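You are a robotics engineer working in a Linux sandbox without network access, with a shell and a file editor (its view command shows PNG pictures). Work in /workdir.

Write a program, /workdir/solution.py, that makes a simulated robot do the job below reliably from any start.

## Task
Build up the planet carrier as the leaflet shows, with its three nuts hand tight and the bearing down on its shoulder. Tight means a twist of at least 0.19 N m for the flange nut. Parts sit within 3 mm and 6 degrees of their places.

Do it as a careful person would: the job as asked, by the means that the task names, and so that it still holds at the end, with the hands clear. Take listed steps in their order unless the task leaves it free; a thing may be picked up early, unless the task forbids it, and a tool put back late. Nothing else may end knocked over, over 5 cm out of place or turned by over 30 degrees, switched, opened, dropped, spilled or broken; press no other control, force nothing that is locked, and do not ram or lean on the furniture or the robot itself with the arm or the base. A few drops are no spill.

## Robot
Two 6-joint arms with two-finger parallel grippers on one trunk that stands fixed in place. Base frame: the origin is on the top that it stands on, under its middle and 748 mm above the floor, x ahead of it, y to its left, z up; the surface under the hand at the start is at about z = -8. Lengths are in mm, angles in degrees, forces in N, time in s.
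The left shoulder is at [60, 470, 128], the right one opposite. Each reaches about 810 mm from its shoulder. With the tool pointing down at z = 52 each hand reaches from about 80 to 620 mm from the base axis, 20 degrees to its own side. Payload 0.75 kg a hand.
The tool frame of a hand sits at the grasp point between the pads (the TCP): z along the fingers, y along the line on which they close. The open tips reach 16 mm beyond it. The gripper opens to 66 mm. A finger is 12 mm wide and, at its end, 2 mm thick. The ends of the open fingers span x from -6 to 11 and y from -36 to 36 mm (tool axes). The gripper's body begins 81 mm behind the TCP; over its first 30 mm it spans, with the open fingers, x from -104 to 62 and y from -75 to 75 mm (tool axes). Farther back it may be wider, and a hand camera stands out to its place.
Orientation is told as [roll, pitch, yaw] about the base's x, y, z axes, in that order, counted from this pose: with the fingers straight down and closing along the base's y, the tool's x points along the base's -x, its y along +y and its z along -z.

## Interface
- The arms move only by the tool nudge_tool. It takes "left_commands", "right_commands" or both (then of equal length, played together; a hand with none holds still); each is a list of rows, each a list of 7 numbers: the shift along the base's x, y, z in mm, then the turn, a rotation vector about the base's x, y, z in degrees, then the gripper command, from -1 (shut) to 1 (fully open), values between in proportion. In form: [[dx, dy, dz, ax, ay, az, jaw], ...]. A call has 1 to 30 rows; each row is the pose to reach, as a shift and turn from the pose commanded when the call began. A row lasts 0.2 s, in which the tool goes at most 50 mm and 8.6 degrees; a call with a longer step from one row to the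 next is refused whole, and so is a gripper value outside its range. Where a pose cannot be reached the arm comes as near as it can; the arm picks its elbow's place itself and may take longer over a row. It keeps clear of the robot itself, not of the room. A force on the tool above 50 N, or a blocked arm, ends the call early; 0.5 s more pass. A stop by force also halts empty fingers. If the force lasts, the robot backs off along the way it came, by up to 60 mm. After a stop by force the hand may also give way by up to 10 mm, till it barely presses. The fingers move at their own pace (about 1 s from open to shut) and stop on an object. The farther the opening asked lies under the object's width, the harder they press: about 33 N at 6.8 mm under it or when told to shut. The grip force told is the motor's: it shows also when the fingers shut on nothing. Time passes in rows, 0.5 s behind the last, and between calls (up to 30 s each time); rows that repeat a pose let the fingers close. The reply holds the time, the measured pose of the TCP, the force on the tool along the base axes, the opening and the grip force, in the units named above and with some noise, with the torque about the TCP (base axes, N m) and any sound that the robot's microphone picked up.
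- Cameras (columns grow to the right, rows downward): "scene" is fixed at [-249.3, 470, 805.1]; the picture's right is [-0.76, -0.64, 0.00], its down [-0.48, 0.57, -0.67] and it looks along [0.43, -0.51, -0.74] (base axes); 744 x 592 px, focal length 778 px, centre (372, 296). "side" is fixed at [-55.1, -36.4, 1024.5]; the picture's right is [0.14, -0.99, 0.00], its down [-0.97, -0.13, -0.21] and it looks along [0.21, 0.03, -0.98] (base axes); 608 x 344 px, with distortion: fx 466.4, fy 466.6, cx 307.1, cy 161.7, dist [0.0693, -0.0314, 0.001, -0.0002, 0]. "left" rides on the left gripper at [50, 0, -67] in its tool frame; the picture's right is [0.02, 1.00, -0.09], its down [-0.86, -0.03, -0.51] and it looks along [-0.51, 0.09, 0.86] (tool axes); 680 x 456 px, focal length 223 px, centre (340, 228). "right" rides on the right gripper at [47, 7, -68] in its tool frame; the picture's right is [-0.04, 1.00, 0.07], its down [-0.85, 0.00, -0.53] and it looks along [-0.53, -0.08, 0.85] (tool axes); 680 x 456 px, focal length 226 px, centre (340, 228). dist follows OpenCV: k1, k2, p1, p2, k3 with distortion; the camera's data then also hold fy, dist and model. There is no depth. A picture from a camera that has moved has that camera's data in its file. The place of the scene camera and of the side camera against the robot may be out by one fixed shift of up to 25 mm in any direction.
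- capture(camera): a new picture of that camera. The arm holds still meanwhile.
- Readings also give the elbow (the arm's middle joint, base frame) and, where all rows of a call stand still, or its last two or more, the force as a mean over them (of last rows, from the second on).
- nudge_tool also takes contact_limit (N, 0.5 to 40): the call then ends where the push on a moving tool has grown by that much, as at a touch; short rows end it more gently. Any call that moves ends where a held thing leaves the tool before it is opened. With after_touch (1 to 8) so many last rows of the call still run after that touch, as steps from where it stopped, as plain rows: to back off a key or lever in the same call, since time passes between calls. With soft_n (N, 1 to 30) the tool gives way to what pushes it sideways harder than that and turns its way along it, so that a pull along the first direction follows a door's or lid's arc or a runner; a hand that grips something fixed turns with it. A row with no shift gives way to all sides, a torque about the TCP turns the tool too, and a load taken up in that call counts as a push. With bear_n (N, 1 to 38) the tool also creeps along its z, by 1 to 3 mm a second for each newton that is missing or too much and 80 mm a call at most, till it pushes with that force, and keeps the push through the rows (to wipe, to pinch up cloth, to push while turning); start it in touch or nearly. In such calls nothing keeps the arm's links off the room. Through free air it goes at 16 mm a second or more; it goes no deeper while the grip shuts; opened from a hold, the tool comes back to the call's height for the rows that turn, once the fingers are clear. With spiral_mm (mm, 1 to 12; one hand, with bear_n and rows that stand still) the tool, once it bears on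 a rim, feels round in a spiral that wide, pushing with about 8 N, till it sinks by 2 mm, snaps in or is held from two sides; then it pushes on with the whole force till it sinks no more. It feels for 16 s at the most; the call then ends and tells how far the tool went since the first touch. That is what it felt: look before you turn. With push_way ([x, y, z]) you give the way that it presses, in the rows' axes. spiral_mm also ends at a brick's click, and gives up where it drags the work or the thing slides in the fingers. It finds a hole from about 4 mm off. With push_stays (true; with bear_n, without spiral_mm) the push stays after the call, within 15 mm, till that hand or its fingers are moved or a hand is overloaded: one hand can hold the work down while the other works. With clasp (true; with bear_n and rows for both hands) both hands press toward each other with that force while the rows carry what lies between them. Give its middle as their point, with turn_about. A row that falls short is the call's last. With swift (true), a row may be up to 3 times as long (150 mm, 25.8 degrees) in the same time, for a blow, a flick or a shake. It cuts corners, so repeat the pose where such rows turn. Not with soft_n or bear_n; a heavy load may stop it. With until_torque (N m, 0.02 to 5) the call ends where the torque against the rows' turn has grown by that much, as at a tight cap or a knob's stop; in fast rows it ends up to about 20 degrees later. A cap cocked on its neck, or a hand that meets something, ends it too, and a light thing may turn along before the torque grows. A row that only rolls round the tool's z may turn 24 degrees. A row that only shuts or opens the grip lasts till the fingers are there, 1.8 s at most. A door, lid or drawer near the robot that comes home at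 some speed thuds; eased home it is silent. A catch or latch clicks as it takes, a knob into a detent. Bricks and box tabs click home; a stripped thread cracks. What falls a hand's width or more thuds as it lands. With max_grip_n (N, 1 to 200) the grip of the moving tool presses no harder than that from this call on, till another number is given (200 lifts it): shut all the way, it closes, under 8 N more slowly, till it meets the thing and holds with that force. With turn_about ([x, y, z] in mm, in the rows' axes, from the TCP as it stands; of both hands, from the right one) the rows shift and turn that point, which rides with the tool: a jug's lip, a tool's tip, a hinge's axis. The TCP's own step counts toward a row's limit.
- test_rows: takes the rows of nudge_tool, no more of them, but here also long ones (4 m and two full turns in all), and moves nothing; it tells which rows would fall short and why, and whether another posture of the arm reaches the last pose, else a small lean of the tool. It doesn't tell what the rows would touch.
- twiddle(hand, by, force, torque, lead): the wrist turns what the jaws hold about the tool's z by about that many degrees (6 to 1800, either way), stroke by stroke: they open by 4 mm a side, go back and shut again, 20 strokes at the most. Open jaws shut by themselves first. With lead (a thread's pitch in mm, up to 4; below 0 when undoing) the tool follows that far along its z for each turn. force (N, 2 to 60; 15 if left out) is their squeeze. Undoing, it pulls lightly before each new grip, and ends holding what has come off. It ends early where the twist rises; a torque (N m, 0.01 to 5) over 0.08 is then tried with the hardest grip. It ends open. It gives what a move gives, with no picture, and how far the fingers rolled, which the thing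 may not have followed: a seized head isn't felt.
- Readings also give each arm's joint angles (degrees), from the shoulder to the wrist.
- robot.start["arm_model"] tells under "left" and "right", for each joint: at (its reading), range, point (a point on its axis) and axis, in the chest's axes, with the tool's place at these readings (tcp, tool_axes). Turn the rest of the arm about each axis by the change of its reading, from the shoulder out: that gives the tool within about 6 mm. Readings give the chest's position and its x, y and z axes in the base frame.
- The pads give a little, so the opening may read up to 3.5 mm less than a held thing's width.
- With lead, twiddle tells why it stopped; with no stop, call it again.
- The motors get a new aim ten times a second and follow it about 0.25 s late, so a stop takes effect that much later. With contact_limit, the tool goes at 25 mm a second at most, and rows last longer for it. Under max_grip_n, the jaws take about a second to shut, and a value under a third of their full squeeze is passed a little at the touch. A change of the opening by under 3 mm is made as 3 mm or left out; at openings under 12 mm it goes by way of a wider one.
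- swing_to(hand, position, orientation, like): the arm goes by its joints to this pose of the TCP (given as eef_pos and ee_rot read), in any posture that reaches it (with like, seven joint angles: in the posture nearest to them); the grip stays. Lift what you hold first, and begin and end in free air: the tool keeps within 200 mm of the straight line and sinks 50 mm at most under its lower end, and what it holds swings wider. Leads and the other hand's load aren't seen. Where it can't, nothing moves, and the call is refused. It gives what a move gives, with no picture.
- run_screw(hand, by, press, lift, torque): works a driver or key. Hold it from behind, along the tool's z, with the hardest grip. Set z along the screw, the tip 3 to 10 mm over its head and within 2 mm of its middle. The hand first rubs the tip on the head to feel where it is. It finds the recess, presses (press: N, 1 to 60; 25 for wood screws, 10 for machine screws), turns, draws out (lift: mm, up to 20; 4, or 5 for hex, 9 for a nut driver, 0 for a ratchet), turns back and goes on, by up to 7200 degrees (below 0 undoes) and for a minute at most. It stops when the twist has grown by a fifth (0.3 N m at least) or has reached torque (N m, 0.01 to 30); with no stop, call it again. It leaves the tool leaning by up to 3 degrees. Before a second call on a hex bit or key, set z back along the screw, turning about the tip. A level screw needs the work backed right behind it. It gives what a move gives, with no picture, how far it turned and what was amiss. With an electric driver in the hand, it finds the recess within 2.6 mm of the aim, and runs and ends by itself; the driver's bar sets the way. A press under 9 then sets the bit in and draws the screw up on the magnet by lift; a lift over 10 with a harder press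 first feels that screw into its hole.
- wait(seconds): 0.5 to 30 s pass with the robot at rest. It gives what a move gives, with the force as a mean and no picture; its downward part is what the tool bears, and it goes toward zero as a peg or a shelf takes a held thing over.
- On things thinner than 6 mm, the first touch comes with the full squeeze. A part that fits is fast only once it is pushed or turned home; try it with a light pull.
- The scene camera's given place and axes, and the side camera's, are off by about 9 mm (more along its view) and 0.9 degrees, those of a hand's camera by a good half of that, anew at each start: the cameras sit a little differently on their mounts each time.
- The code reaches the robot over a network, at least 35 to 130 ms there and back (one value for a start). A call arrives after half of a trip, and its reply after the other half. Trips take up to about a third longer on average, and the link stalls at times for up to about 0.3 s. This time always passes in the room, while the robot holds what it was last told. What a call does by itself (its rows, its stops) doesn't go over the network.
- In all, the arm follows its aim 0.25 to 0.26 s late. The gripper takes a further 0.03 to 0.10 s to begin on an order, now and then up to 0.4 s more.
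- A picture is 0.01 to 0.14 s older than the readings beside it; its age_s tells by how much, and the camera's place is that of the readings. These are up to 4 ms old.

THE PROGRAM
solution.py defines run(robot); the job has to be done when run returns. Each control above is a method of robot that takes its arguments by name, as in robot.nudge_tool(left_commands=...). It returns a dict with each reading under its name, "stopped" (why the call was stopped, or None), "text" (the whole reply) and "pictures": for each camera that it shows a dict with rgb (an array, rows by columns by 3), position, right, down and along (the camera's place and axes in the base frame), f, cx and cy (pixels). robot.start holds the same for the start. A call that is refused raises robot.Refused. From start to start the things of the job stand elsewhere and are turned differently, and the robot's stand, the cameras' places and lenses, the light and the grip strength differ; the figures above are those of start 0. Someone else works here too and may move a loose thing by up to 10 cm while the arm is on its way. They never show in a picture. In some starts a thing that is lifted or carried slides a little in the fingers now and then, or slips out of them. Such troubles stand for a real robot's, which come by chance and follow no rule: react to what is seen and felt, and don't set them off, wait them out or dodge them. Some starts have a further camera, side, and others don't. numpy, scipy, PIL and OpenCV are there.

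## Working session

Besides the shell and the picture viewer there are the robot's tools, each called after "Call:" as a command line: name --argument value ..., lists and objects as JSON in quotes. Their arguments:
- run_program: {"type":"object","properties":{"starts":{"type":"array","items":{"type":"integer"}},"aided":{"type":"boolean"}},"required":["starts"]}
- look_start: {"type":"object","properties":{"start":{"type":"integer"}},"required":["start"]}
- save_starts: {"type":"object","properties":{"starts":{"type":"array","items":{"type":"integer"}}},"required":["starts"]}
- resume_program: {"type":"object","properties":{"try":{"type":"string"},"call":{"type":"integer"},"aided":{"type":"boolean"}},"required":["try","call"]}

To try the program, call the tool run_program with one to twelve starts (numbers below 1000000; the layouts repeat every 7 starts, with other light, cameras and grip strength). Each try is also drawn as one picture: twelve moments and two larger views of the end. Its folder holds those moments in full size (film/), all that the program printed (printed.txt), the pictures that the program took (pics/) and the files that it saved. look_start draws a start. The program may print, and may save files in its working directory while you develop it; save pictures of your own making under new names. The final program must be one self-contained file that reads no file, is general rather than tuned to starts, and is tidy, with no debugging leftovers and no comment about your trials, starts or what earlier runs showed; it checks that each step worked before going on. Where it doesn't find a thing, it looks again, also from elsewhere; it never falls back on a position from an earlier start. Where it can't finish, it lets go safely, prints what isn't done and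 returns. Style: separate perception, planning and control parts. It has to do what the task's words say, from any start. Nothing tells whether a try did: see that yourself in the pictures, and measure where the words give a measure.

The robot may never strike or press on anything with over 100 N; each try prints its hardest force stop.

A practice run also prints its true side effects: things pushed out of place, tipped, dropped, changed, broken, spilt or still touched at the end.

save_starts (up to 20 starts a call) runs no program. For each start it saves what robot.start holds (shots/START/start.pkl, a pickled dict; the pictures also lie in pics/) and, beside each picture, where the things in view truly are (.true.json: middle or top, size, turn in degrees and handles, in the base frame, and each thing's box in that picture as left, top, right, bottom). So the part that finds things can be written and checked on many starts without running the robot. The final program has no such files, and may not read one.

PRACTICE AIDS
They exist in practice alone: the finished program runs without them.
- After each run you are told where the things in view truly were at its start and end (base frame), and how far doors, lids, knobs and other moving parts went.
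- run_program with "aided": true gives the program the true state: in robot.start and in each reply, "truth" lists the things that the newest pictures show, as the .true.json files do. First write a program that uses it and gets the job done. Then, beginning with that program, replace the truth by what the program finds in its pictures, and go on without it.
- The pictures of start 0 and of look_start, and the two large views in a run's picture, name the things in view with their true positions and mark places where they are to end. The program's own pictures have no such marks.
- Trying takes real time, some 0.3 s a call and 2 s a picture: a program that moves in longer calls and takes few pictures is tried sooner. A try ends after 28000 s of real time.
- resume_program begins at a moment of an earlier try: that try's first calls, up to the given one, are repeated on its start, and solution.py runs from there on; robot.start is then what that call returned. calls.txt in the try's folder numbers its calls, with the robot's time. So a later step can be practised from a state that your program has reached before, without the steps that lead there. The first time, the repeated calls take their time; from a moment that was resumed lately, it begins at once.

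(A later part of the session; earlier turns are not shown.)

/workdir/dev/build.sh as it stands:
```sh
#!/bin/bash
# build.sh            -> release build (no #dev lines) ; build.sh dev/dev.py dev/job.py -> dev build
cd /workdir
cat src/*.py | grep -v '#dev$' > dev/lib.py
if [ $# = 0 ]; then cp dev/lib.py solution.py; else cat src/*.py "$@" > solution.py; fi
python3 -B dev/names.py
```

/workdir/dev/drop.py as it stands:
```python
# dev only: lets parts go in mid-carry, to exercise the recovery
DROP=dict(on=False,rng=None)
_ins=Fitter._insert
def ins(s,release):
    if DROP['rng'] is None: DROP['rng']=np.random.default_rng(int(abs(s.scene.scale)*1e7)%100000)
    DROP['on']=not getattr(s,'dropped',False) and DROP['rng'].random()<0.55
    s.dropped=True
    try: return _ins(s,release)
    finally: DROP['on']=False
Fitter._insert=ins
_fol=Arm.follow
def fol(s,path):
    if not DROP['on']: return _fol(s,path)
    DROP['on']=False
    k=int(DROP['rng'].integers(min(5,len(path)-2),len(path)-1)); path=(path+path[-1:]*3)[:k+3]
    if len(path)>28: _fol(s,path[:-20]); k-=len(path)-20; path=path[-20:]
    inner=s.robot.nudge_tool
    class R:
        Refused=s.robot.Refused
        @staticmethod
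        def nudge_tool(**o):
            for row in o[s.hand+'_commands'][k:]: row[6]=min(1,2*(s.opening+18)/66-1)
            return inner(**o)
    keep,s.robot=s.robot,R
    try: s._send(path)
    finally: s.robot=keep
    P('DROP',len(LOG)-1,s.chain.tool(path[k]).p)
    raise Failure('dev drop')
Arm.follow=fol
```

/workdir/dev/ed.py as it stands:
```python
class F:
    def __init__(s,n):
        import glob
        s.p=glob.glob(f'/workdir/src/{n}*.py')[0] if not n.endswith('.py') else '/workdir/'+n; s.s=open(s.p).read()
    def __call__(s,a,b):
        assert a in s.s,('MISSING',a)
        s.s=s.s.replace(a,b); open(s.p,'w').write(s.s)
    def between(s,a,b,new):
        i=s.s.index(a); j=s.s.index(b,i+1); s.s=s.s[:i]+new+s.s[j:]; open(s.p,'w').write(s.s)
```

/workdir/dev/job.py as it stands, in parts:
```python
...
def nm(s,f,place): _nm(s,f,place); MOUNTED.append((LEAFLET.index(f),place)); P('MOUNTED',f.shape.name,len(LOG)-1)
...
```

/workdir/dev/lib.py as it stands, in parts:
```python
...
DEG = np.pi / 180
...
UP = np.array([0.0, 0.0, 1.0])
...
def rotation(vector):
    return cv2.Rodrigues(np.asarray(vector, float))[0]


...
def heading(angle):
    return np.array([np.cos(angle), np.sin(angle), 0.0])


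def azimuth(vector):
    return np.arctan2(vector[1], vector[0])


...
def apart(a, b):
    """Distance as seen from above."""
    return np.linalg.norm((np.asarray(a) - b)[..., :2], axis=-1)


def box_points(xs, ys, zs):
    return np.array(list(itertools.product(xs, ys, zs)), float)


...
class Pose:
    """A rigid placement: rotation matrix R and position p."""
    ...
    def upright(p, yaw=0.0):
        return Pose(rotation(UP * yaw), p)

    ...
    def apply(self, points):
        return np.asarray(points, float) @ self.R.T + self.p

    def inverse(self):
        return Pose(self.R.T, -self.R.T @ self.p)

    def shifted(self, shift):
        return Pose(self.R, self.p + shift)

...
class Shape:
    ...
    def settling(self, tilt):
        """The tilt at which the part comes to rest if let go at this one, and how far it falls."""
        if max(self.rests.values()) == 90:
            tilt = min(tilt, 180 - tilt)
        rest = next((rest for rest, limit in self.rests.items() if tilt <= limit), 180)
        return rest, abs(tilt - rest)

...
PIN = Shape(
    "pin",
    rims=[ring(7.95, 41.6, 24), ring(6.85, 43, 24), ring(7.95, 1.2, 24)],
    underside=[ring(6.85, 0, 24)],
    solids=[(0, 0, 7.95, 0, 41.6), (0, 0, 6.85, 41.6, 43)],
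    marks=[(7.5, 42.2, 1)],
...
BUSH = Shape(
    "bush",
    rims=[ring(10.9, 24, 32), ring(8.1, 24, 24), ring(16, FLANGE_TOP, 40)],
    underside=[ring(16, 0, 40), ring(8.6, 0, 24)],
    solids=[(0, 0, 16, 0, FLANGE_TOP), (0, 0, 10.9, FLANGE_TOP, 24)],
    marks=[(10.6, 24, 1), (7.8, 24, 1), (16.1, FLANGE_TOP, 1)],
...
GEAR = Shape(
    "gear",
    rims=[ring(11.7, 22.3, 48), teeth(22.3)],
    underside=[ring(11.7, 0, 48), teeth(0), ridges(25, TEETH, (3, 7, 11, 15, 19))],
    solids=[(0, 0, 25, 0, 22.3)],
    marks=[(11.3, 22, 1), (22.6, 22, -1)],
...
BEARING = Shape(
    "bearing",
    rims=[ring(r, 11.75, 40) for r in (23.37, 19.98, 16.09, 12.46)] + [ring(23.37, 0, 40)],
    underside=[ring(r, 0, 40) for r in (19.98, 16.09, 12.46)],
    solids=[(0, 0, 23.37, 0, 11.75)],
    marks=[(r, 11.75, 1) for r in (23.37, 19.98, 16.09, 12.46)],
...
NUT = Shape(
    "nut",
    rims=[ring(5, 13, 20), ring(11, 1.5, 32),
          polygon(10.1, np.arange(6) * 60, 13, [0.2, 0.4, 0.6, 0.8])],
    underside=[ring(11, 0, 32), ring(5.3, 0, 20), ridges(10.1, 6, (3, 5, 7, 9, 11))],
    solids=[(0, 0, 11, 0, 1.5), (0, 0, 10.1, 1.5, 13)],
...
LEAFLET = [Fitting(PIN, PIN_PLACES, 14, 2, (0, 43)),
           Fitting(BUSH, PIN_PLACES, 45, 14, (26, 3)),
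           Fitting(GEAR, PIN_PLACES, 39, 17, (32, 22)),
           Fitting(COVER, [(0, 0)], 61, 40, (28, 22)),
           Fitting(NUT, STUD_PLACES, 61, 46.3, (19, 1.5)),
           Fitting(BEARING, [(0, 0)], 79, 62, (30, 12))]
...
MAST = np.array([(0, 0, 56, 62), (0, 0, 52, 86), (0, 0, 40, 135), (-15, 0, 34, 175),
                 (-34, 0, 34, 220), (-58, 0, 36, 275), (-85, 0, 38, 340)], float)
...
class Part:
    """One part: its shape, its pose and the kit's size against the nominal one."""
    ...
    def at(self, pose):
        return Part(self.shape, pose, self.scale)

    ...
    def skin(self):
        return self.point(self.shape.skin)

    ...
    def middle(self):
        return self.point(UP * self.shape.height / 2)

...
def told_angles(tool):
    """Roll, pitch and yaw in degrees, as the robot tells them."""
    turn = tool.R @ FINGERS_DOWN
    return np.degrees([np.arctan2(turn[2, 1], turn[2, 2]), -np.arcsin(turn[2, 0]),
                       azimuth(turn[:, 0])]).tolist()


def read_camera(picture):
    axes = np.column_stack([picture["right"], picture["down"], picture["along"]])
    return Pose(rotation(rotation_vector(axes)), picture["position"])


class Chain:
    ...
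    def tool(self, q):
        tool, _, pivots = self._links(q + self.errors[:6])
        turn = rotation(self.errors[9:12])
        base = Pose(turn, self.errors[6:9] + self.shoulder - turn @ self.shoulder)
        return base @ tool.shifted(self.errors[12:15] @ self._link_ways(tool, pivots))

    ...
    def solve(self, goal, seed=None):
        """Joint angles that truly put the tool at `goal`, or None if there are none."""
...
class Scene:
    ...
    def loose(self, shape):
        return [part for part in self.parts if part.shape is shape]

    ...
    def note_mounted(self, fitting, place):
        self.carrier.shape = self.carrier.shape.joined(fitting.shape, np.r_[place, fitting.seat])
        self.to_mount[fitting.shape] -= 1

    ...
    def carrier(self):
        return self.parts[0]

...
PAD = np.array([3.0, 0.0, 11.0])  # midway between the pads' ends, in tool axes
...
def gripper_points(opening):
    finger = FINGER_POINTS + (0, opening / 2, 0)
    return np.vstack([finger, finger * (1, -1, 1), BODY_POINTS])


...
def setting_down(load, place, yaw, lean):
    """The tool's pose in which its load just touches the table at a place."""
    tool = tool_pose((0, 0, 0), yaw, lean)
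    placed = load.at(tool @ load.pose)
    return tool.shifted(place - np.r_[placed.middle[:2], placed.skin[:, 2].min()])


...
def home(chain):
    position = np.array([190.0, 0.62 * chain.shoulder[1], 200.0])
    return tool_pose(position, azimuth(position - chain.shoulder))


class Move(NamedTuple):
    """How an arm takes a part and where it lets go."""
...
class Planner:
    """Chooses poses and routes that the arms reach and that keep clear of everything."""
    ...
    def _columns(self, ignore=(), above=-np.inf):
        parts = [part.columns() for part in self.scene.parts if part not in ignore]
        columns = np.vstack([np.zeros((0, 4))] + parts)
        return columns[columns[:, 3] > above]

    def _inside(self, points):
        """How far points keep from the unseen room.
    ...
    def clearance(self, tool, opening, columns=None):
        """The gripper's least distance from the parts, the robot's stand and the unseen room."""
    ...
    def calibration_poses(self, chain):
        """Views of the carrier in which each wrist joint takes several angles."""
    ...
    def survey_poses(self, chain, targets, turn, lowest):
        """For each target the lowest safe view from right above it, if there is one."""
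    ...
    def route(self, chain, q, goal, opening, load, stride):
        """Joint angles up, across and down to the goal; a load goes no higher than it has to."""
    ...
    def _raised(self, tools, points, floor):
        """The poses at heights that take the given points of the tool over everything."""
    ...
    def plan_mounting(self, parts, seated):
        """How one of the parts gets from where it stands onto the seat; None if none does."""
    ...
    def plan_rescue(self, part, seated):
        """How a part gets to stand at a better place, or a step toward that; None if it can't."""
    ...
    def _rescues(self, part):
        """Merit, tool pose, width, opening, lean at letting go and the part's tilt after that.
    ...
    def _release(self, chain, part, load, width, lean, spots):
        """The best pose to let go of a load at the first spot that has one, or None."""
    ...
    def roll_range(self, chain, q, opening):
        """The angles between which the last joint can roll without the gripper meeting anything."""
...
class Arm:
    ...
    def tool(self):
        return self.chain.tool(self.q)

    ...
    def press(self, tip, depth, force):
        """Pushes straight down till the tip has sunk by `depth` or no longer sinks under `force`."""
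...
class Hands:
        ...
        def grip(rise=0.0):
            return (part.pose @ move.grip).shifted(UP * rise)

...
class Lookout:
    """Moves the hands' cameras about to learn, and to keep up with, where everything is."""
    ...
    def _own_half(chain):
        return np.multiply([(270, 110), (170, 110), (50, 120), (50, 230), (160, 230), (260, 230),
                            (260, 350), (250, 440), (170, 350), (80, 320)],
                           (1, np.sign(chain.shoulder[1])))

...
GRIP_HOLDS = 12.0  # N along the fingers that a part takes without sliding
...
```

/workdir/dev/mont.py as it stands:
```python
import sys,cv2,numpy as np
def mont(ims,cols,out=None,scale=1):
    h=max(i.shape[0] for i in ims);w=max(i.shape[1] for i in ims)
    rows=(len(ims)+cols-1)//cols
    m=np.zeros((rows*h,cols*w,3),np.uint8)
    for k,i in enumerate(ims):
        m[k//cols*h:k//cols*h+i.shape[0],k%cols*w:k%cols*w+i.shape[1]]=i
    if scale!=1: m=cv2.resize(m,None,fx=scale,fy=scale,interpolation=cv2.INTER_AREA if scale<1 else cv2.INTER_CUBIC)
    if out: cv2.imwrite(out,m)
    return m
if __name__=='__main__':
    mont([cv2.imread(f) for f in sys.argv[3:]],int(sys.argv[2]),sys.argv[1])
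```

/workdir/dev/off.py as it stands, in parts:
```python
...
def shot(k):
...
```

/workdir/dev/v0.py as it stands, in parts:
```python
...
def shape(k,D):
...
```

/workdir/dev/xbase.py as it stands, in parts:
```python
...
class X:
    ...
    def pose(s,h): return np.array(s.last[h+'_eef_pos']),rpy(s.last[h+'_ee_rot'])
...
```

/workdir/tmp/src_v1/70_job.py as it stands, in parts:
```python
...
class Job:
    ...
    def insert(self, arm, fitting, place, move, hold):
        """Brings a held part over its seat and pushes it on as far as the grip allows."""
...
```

```bash
cd /workdir && cat > tmp/feas.py <<'E'
import sys; sys.path.insert(0,'dev')
from off import *
for k in map(int,sys.argv[1:]):
    st,ch,S,T=shot(k); Pl=Planner(S); t0=time.time(); out=[]; nm={c:h[0] for h,c in ch.items()}
    lf=[e for e in T.values() if e['name']=='leaflet'][0]; LP=Pose.upright((*lf['centre'][:2],S.table),(lf['yaw']+90)*DEG); W,D,H=lf['size']
    def lead(c,path,w):
        m=1e9
        for q in path:
            p=LP.inverse().apply(c.tool(q).apply(gripper_points(w)))
            d=-(p[:,0]+D/2)*np.sin(70*DEG)+p[:,2]*np.cos(70*DEG)
            m=min(m,np.maximum.reduce([d,np.abs(p[:,1])-W/2,p[:,2]-H]).min())
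        return m
    Q={c:c.solve(home(c)) for c in ch.values()}
    allp=S.parts; S.parts=allp[:1]
    for c in ch.values():
        cal=list(Pl.calibration_poses(c)); sv=Pl.survey_poses(c,Lookout._own_half(c),0,140); q=Q[c]; m=1e9
        for p in cal+sv:
            path=Pl.route(c,q,p,66,None,33.); q=path[-1]; m=min(m,lead(c,path,66))
        out.append('cal%d sv%d h%d L%d'%(len(cal),len(sv),max(p.p[2] for p in sv),m))
    S.parts=allp; LM=[]
    def go(m,end):
        c=m.chain; g=m.part.pose@m.grip; w=m.opening
        p1=Pl.route(c,Q[c],g.shifted(UP*45),w,None,33.)
        c1=min(Pl.clearance(c.tool(q),w) for q in p1)
        S.parts.remove(m.part); ld=m.part.at(m.grip.inverse())
        p2=Pl.route(c,c.solve(g),m.release.shifted(UP*end),m.part.width,ld,20.); Q[c]=p2[-1]
        c2=min(Pl.clearance(c.tool(q),m.part.width) for q in p2); LM.append(lead(c,p1+p2+[c.solve(g),c.solve(m.release)],w))
        lean=round(180-g.tilt/DEG)
        return '%s%s%s'%(nm[c],'/%d'%lean if lean else '', '(c%d,%d,r%d,%d)'%(c1,c2,len(p1),len(p2)) if min(c1,c2)<5 or max(len(p1),len(p2))>36 else '')
    for f in LEAFLET:
        out.append(f.shape.name)
        for pl in f.places:
            seated=S.seated(f,pl)
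            if not S.loose(f.shape): out.append('none'); continue
            m=Pl.plan_mounting(S.loose(f.shape),seated)
            if m is None:
                m=next(filter(None,(Pl.plan_rescue(p,seated) for p in S.loose(f.shape))),None)
                if m is None: out.append('STUCK%s'%[p.pose.p[:2].tolist() for p in S.loose(f.shape)]); S.parts.remove(S.loose(f.shape)[0]); continue
                out.append('shift:'+go(m,36)+'o%d t%.0f'%(m.opening-m.width,(m.release@m.grip.inverse()).tilt/DEG)); m.part.pose=m.release@m.grip.inverse(); S.parts.append(m.part)
                m=Pl.plan_mounting(S.loose(f.shape),seated)
            out.append(go(m,36+(f.entry-f.seat)))
            if f.shape is NUT:
                a,b=Pl.roll_range(m.chain,m.chain.solve(m.release.shifted(UP*9)),30*S.scale); out[-1]+='[%d]'%((b-a)/DEG)
            S.note_mounted(f,pl)
    print(k,' '.join(out),'L%d %.0fs'%(min(LM),time.time()-t0),flush=True)
E
(python3 -B tmp/feas.py 0 1 2 3 > tmp/o1.txt 2>&1 &  python3 -B tmp/feas.py 4 5 6 > tmp/o2.txt 2>&1; wait); cat tmp/o1.txt tmp/o2.txt
```

```text
0 cal10 sv10 h132 L90 cal12 sv10 h132 L129 pin l l l(c14,13,r9,39) bush l l l gear l l l cover r nut r[325] r[214] r[325] bearing r L44 9s
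1 cal10 sv10 h136 L113 cal14 sv10 h136 L114 pin l/8 shift:l/32o13 t0 r shift:l/16o13 t0 r bush r l l/8(c17,36,r17,40) gear r l l/8 cover r nut r[330] r[324] shift:r/16o14 t0 r[325] bearing r L55 21s
2 cal12 sv10 h133 L0 cal12 sv10 h163 L66 pin l l l bush l l l gear l l l cover r nut r[179] r[325] shift:r/40(c10,13,r38,45)o14 t0 r[330] bearing r L-8 11s
3 cal10 sv10 h136 L53 cal13 sv10 h136 L62 pin l l l bush l l l gear l l l cover r nut r[330] r[329] r[324] bearing r L-3 8s
4 cal11 sv10 h131 L40 cal11 sv10 h131 L36 pin l l l bush l l shift:l/24(c10,10,r36,41)o14 t0 l gear l l l cover r nut r[325] r[324] r[325] bearing r L3 13s
5 cal12 sv10 h133 L98 cal10 sv10 h133 L96 pin l l l bush l l l gear l l l cover r nut shift:r/24o14 t0 l[330] r[325] r[325] bearing r L26 10s
6 cal10 sv10 h134 L84 cal12 sv10 h134 L82 pin l l l(c23,18,r15,38) bush l l l gear l l l cover r nut r[330] r[195] r[324] bearing r L0 9s
```

```bash
cd /workdir && cat > tmp/t21.py <<'E'
import sys; sys.path.insert(0,'dev')
from off import *
ims=[]
for k in (2,6):
    st,ch,S,T=shot(k)
    lf=[e for e in T.values() if e['name']=='leaflet'][0]; LP=Pose.upright((*lf['centre'][:2],S.table),(lf['yaw']+90)*DEG); W,D,H=lf['size']
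    pic=st['pictures']['scene']; cam=read_camera(pic); im=np.ascontiguousarray(np.asarray(pic['rgb'])[...,::-1])
    def pr(p):
        s=cam.inverse().apply(LP.apply(p)); return tuple(int(v) for v in (pic['cx']+pic['f']*s[0]/s[2],pic['cy']+pic['f']*s[1]/s[2]))
    for a,col in((55,(0,0,255)),(62,(0,255,0)),(70,(255,0,0))):
        for y in(-W/2,W/2): cv2.line(im,pr((-D/2,y,0)),pr((-D/2+H/np.tan(a*DEG),y,H)),col,1)
    for y in(-W/2,W/2): cv2.line(im,pr((-D/2,y,0)),pr((D/2,y,0)),(0,255,255),1)
    ims.append(im[:420,:500])
cv2.imwrite('tmp/a.png',cv2.resize(np.hstack(ims),None,fx=1.4,fy=1.4))
E
python3 -B tmp/t21.py
```

```text
(no output)
```

View /workdir/tmp/a.png

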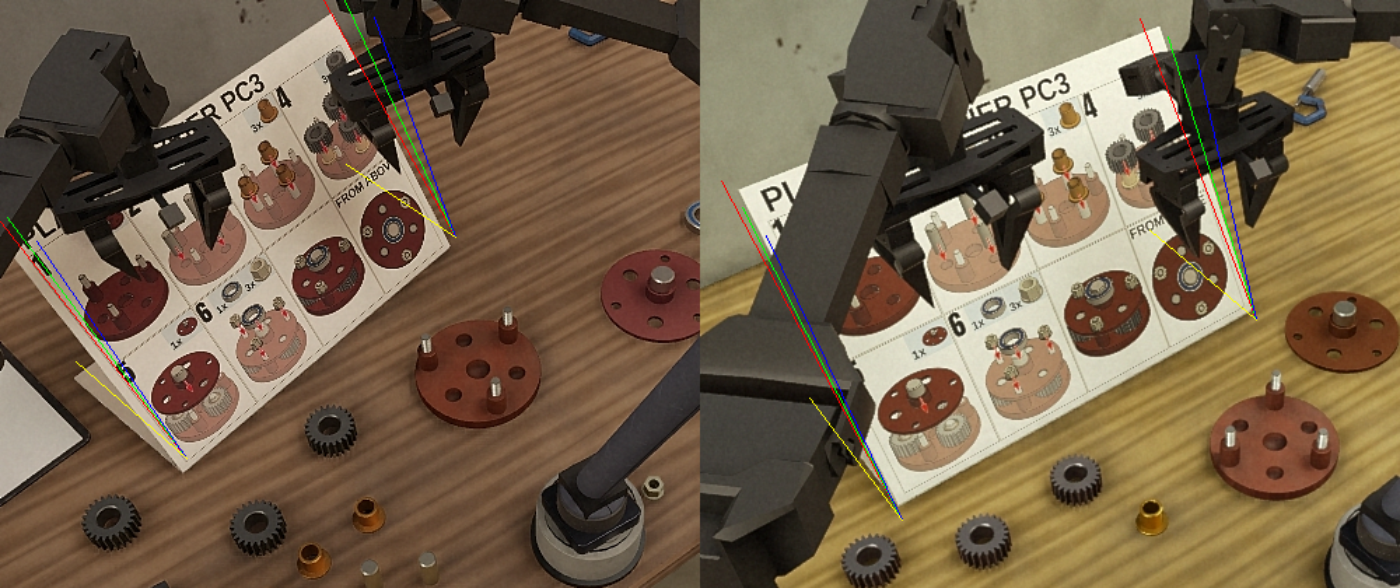

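```bash
cd /workdir && python3 - <<'E'
import sys; sys.path.insert(0,'dev')
from ed import F
f=F('50')
f('''    box_points((-125, -50, 0, 50), (-50, 0, 50), (-150,)),
''','''    box_points((-140, -50, 0, 50), (-50, 0, 50), (-145,)),
''')
f=F('70')
f('(22 if proud > 2.5 else 10)','(22 if proud > 2.5 else 8)')
f('arm.press(PAD, 4.0, GRIP_HOLDS)','arm.press(PAD, 4.0, HOLDS_DOWN)')
f('FIRM_PUSH = 35.0\n','HOLDS_DOWN = 17.0  # N under which the carrier does not turn along with a nut\nFIRM_PUSH = 35.0\n')
F('tmp/feas.py')('70*DEG','55*DEG')
E
dev/build.sh dev/dev.py dev/job.py dev/drop.py
cat > tmp/feas2.py <<'E'
import sys; sys.path.insert(0,'dev')
from off import *
rng=np.random.default_rng(int(sys.argv[1]))
for k in map(int,sys.argv[2:]):
  for shape,tilt in [(PIN,90),(BUSH,104),(BUSH,180),(GEAR,90),(NUT,101),(NUT,180),(BEARING,90)]:
    out=[]
    for tr in range(3):
        st,ch,S,T=shot(k); Pl=Planner(S); Pl._inside(np.zeros((1,3))); nm={c:h[0] for h,c in ch.items()}
        for f in LEAFLET:
            if f.shape is shape: break
            for pl in f.places: S.parts.remove(S.loose(f.shape)[0]); S.note_mounted(f,pl)
        p0=S.loose(f.shape)[tr%len(f.places)]; S.parts.remove(p0)
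        def lay(xy,tilt,az,spin=0):
            p=Part(shape,Pose(rotation(UP*az)@rotation((0,tilt*DEG,0))@rotation(UP*np.pi/6),(0,0,0)),S.scale)
            p.pose=p.pose.shifted(np.r_[xy[:2],S.table]-np.r_[p.middle[:2],p.skin[:,2].min()]); return p
        while True:
            xy=p0.pose.p+(S.carrier.pose.p-p0.pose.p)*rng.uniform(0,.8)+np.r_[rng.normal(0,30,2),0]
            p=lay(xy,tilt,rng.uniform(-3,3))
            cols=np.vstack([Pl._columns(),MAST[:2]])
            if (apart(p.skin[:,None,:2],cols[:,:2])-cols[:,2]).min()>0 and xy[0]>-30: break
        S.parts.append(p); t0=time.time(); seated=S.seated(f,f.places[0]); s=''
        for step in range(5):
            if Pl.plan_mounting([p],seated): break
            m=Pl.plan_rescue(p,seated)
            if m is None:
                s+='STUCK%s az%d %s'%(xy[:2].round(),azimuth(p.pose.R[:,2])/DEG,[(q.shape.name,round(apart(q.pose.p,p.middle))) for q in S.parts if q is not p and apart(q.pose.p,p.middle)<q.radius+40]); break
            g=p.pose@m.grip; c=m.chain; 
            try: n0=len(Pl.route(c,c.solve(home(c)),g.shifted(UP*45),m.opening,None,33.))
            except Failure: n0=-1
            S.parts.remove(p); ld=p.at(m.grip.inverse())
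            try: path=Pl.route(c,c.solve(g),m.release.shifted(UP*36),p.width,ld,20.); n=len(path); cl=min(Pl.clearance(c.tool(q),m.width) for q in path)
            except Failure: n=-1; cl=0
            fp=m.release@ld.pose; ft=fp.tilt/DEG; rest=shape.settling(ft)[0]
            s+='%s w%d+%d %d>%d t%d%s; '%(nm[c],m.width,m.opening-m.width,180-g.tilt/DEG,180-m.release.tilt/DEG,ft,' r%d,%d c%d'%(n0,n,cl) if min(n0,n)<0 or cl<2 or n>45 else '')
            p=lay(p.at(fp).middle,rest,azimuth(fp.R[:,2])); S.parts.append(p)
        out.append(s+'%.0fs'%(time.time()-t0))
    print(k,shape.name,tilt,' | '.join(out),flush=True)
E
(python3 -B tmp/feas.py 0 1 2 3 4 5 6 > tmp/o1.txt 2>&1 &  python3 -B tmp/feas2.py 0 1 2 > tmp/o2.txt 2>&1; wait); cat tmp/o1.txt tmp/o2.txt
```

```text
0 cal10 sv10 h132 L125 cal12 sv10 h132 L163 pin l l l(c14,13,r9,39) bush l l l gear l l l cover r nut r[325] r[214] r[325] bearing r L54 10s
1 cal10 sv10 h136 L144 cal14 sv10 h136 L143 pin l/8 shift:l/32o13 t0 r shift:l/16o13 t0 r bush r l l/8(c17,23,r17,40) gear r l l/8 cover r nut r[330] r[324] shift:r/16o14 t0 r[325] bearing r L81 22s
2 cal11 sv10 h133 L36 cal12 sv10 h163 L112 pin l l l bush l l l gear l l l cover r nut r[179] r[325] shift:r/32(c4,4,r38,41)o14 t0 r[330] bearing r L12 11s
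3 cal9 sv10 h136 L80 cal12 sv10 h136 L98 pin l l l bush l l l gear l l l cover r nut r[330] r[329] r[324] bearing r L21 8s
4 cal11 sv10 h131 L80 cal11 sv10 h131 L82 pin l l l bush l l shift:l/24(c10,10,r36,41)o14 t0 l gear l l l cover r nut r[325] r[324] r[325] bearing r L24 13s
5 cal12 sv10 h133 L132 cal10 sv10 h133 L134 pin l l l bush l l l gear l l l cover r nut shift:r/24o14 t0 l[330] r[325] r[325] bearing r L31 10s
6 cal10 sv10 h134 L114 cal12 sv10 h134 L115 pin l l l(c23,18,r15,38) bush l l l gear l l l cover r nut r[330] r[195] r[324] bearing r L25 9s
1 pin 90 l w15+13 33>56 t177; 7s | l w15+13 32>56 t2; 7s | l w15+8 40>48 t177; 6s
1 bush 104 l w20+14 40>40 t24; 6s | l w30+13 25>40 t40; 7s | r w30+13 32>40 t32; 8s
1 bush 180 l w30+13 24>48 t108; l w30+13 40>40 t24 r20,48 c6; 13s | l w30+13 32>40 t108; l w20+14 32>40 t32; 15s | l w30+13 24>48 t108; l w20+14 40>40 t24; 14s
1 gear 90 r w47+14 40>40 t10; 5s | l w47+14 39>40 t169; 6s | l w47+14 32>48 t10; 7s
1 nut 101 r w20+14 24>24 t101; r w20+14 32>40 t29; 3s | r w20+14 25>40 t37; 2s | l w20+14 30>40 t37 r20,23 c-3; 2s
1 nut 180 r w20+14 24>40 t115; r w20+14 40>40 t21; 3s | r w20+14 24>40 t115; r w20+14 40>40 t21; 3s | r w20+14 24>40 t115; l w20+14 24>40 t37; 4s
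1 bearing 90 r w44+14 39>40 t10; 3s | r w44+14 40>40 t10; 3s | r w44+14 40>40 t10; 3s
2 pin 90 l w16+5 25>56 t9; 4s | l w16+14 33>48 t170; 5s | l w16+14 32>56 t177; 4s
2 bush 104 l w21+14 40>40 t24; 5s | r w21+14 40>40 t24 r18,56 c19; 4s | l w21+14 40>40 t24; 4s
2 bush 180 l w32+14 24>48 t108; l w32+14 40>40 t24; 9s | l w32+14 24>48 t108; l w21+14 32>40 t32; 8s | l w32+14 24>48 t108; l w32+14 40>40 t24; 7s
2 gear 90 l w50+14 40>40 t169; 4s | l w50+14 39>40 t10; 5s | l w50+14 32>48 t10; 4s
2 nut 101 r w21+9 43>40 t21; 1s | r w21+14 19>0 t101; r w21+14 40>40 t21; 3s | r w21+14 40>40 t21; 1s
2 nut 180 r w21+14 32>40 t108; l w21+14 24>40 t37 r17,32 c-1; 4s | r w21+14 32>40 t108; l w21+14 32>40 t29 r17,33 c-2; 4s | r w21+14 32>40 t108; l w21+14 32>40 t29 r17,33 c-2; 4s
2 bearing 90 r w47+14 41>40 t10; 5s | r w47+14 24>48 t18; 5s | r w47+14 40>40 t169; 5s
```

```bash
cd /workdir && python3 - <<'E'
import sys; sys.path.insert(0,'dev')
from ed import F
f=F('50')
f('''                merit = 2 * margin - 6 * abs(tool.R[2, 1]) - 2 * abs(lean) + self.chance.normal(0, 0.3)
''','''                merit = (2 * margin - 6 * abs(tool.R[2, 1]) - 5 * lean ** 2 - width / 10
                         + self.chance.normal(0, 0.3))
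''')
f('merit - 2 * abs(final) - (rest','merit - 5 * final ** 2 - (rest')
E
dev/build.sh dev/dev.py dev/job.py dev/drop.py; python3 -B tmp/feas2.py 1 4 2>&1 | cut -c1-250
```

```text
4 pin 90 l w15+13 40>48 t2 r11,47 c10; 5s | l w15+13 32>48 t9; 4s | l w15+13 24>56 t9; 4s
4 bush 104 l w20+14 33>40 t32; 4s | r w20+14 33>40 t32; 5s | l w20+14 32>40 t32; 4s
4 bush 180 r w30+13 24>40 t115; l w20+14 25>40 t40 r19,47 c10; 9s | l w30+13 32>40 t108; l w20+14 32>40 t32; 8s | l w30+13 40>32 t108; l w20+14 39>40 t24; 9s
4 gear 90 l w47+14 24>40 t153; 4s | l w47+14 24>40 t26; 3s | l w47+14 15>40 t146; 3s
4 nut 101 r w20+14 24>40 t37; 1s | l w20+14 24>40 t37 r20,57 c-21; 2s | l w20+14 16>40 t45 r17,20 c-5; 2s
4 nut 180 r w20+14 24>40 t115; r w20+14 24>40 t37; 3s | r w20+14 24>40 t115; r w20+14 24>40 t37; 2s | r w20+14 24>40 t115; r w20+14 40>40 t21; 3s
4 bearing 90 r w11+14 0>0 t90; l w44+14 32>40 t18; 9s | r w11+14 8>0 t90; r w44+14 32>40 t18; 9s | r w44+14 40>40 t10; 5s
```

```bash
cd /workdir && python3 - <<'E'
import sys; sys.path.insert(0,'dev')
from ed import F
f=F('tmp/feas2.py')
f('''            fp=m.release@ld.pose;''','''            if cl<0 and len(sys.argv)==3:
                for q in path[::3]:
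                    t=c.tool(q); pts=t.apply(gripper_points(m.width)); print('   ',t.p.round(),np.round(told_angles(t)),(q/DEG).round(),round(Pl.clearance(t,m.width)),round(Pl._inside(pts).min()))
            fp=m.release@ld.pose;''')
E
python3 -B tmp/feas2.py 1 4 2>&1 | cut -c1-200 | sed -n 5,34p
```

```text
    [  52. -169.   32.] [ -0. -24. -75.] [93. 50. 52. -9. 56. 21.] 19 127
    [  52. -169.   97.] [ -0. -24. -75.] [93. 47. 44. -8. 66. 20.] 29 154
    [  68. -116.   97.] [ -0. -21. -73.] [92. 35. 65. -8. 59. 22.] 0 170
    [ 84. -62.  97.] [ -0. -18. -70.] [90. 26. 80. -7. 56. 23.] -21 186
    [100.  -9.  97.] [ -0. -16. -68.] [87. 18. 93. -6. 55. 23.] -6 202
    [116.  44.  96.] [ -0. -13. -65.] [ 85.  10. 103.  -5.  54.  22.] 29 212
    [132.  97.  97.] [ -0. -10. -63.] [ 81.   3. 113.  -4.  55.  20.] 48 187
    [147. 150.  97.] [ -0.  -7. -60.] [ 76.  -4. 121.  -2.  56.  17.] 87 161
    [163. 203.  97.] [  0.  -5. -58.] [ 69. -10. 128.  -1.  58.  12.] 119 136
    [179. 256.  97.] [ -0.  -2. -56.] [ 61. -17. 134.  -0.  61.   5.] 101 110
    [190. 273.  98.] [ -0.   2. -61.] [ 57. -16. 133.  -0.  65.  -4.] 98 98
    [191. 217.  98.] [  0.   6. -81.] [ 64.  -4. 121.  -2.  69. -16.] 111 126
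    [191. 161.  98.] [  -0.   11. -100.] [ 70.   7. 107.  -6.  75. -28.] 69 140
    [192. 105.  97.] [  -0.   16. -120.] [ 76.  17.  94. -11.  81. -42.] 35 146
    [192.  49.  97.] [   0.   21. -140.] [ 81.  26.  81. -18.  84. -56.] 12 166
    [193.  -7. 103.] [   0.   26. -160.] [ 84.  34.  68. -25.  85. -72.] -2 176
    [193. -63.  96.] [ -0.  30. 180.] [ 87.  40.  60. -31.  80. -88.] -15 178
    [ 194. -119.   95.] [  0.  35. 160.] [  87.   45.   53.  -34.   71. -104.] -2 179
    [ 195. -175.   94.] [  0.  40. 140.] [  86.   49.   47.  -33.   58. -122.] 22 182
    [ 136. -129.   37.] [   0.  -16. -120.] [ 79.  49.  51.  11.  69. -44.] 23 154
    [ 147. -135.   36.] [   5.   -9. -136.] [ 80.  54.  40.   5.  76. -56.] 31 157
    [ 161. -138.   36.] [  16.   -3. -151.] [ 82.  49.  50.  -3.  65. -68.] 33 163
    [ 174. -146.   36.] [  19.    9. -167.] [ 83.  50.  50. -12.  62. -82.] 25 165
    [ 184. -156.   36.] [ 18.  22. 176.] [ 84.  50.  51. -21.  58. -96.] 12 164
    [ 188. -166.   36.] [  7.  32. 158.] [  86.   55.   43.  -28.   63. -109.] -4 163
    [ 195. -175.   45.] [  0.  40. 140.] [  86.   52.   52.  -36.   52. -118.] 6 161
4 nut 101 r w20+14 24>40 t37; 1s | l w20+14 24>40 t37 r20,57 c-21; 2s | l w20+14 16>40 t45 r17,20 c-5; 2s
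4 nut 180 r w20+14 24>40 t115; r w20+14 24>40 t37; 3s | r w20+14 24>40 t115; r w20+14 24>40 t37; 2s | r w20+14 24>40 t115; r w20+14 40>40 t21; 3s
4 bearing 90 r w11+14 0>0 t90; l w44+14 32>40 t18; 9s | r w11+14 8>0 t90; r w44+14 32>40 t18; 9s | r w44+14 40>40 t10; 5s
```

```bash
cd /workdir && python3 - <<'E'
import sys; sys.path.insert(0,'dev')
from ed import F
f=F('50')
f.between('''        if load:
            rims =''','''            path = chain.path(q, tools + [goal]''','''        if load:
            points = np.vstack([points, load.skin])
            floor = max([part.height for part in self.scene.parts[1:]] + [15]) + 10
        best, best_clearance = None, -np.inf
        lines = (chain.path(q, between + [goal], stride) for between in ([], [home(chain)]))
        for line, lift, bulge in itertools.product(filter(None, lines), (0, 60), (0, 35, 80)):
            tools = [chain.tool(angles) for angles in [q] + line]
            tools = [tool.shifted(bulge * np.sin(phase) * heading(azimuth(tool.p)))
                     for tool, phase in zip(tools, np.linspace(0, np.pi, len(tools)))]
            tools = self._raised(tools, points, floor + lift)
''')
f('''        """Joint angles up, across and down to the goal; a load goes no higher than it has to."""''',
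'''        """Joint angles up, across and down to the goal, in an arc around the mast if need be."""''')
f.between('''        hopeless = set()''','''    def _mounts_from''','''        options = sorted(itertools.product(self.scene.chains, self._rescues(part)),
                         key=lambda option: apart(option[0].shoulder, part.pose.p) / 100 - option[1][0])
        hopeless = set()
        for chain, (_, tool, width, opening, lean, rest) in options:
            if reaches(chain, tool):
                load = part.at(tool.inverse() @ part.pose)
                kind = (chain, lean, rest, setting_down(load, np.zeros(3), 0.0, lean).p[2] // 4)
                release = kind not in hopeless and self._release(chain, part, load, width, lean, spots)
                if release:
                    return Move(chain, part, width, opening, load.pose.inverse(), release)
                hopeless.add(kind)
        return None

''')
E
dev/build.sh dev/dev.py dev/job.py dev/drop.py
(python3 -B tmp/feas.py 0 1 2 3 4 5 6 > tmp/o1.txt 2>&1 &  python3 -B tmp/feas2.py 1 4 5 > tmp/o2.txt 2>&1; wait); cut -d' ' -f1,10- tmp/o1.txt;  grep -E "r-?[0-9]+,|STUCK|rror" tmp/o2.txt
```

```text
0 pin l l l bush l l l gear l l l cover r nut r[325] r[214] r[325] bearing r L54 10s
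1 pin l/8 shift:l/24o13 t0 r shift:l/16o13 t0 r bush r l l/8 gear r l l/8 cover r nut r[330] r[324] shift:r/16o14 t0 r[325] bearing r L81 23s
2 pin l l l bush l l l gear l l l cover r nut r[179] r[325] shift:r/32(c4,4,r38,41)o14 t0 r[330] bearing r L12 12s
3 pin l l l bush l l l gear l l l cover r nut r[330] r[329] r[324] bearing r L21 9s
4 pin l l l bush l l shift:l/16(c6,6,r30,42)o14 t0 l gear l l l cover r nut r[325] r[324] r[325] bearing r L24 14s
5 pin l l l bush l l l gear l l l cover r nut shift:r/24o14 t0 l[330] r[325] r[325] bearing r L31 11s
6 pin l l l bush l l l gear l l l cover r nut r[330] r[195] r[324] bearing r L25 10s
4 nut 101 r w20+14 24>40 t37; 1s | r w20+14 36>40 t29; 1s | l w20+14 16>40 t45 r17,55 c0; 3s
5 nut 101 STUCK[141. -25.] az100 [('carrier', 82)]1s | r w22+14 24>40 t37; 1s | r w22+14 25>16 t101; r w22+14 32>40 t29; 2s
```

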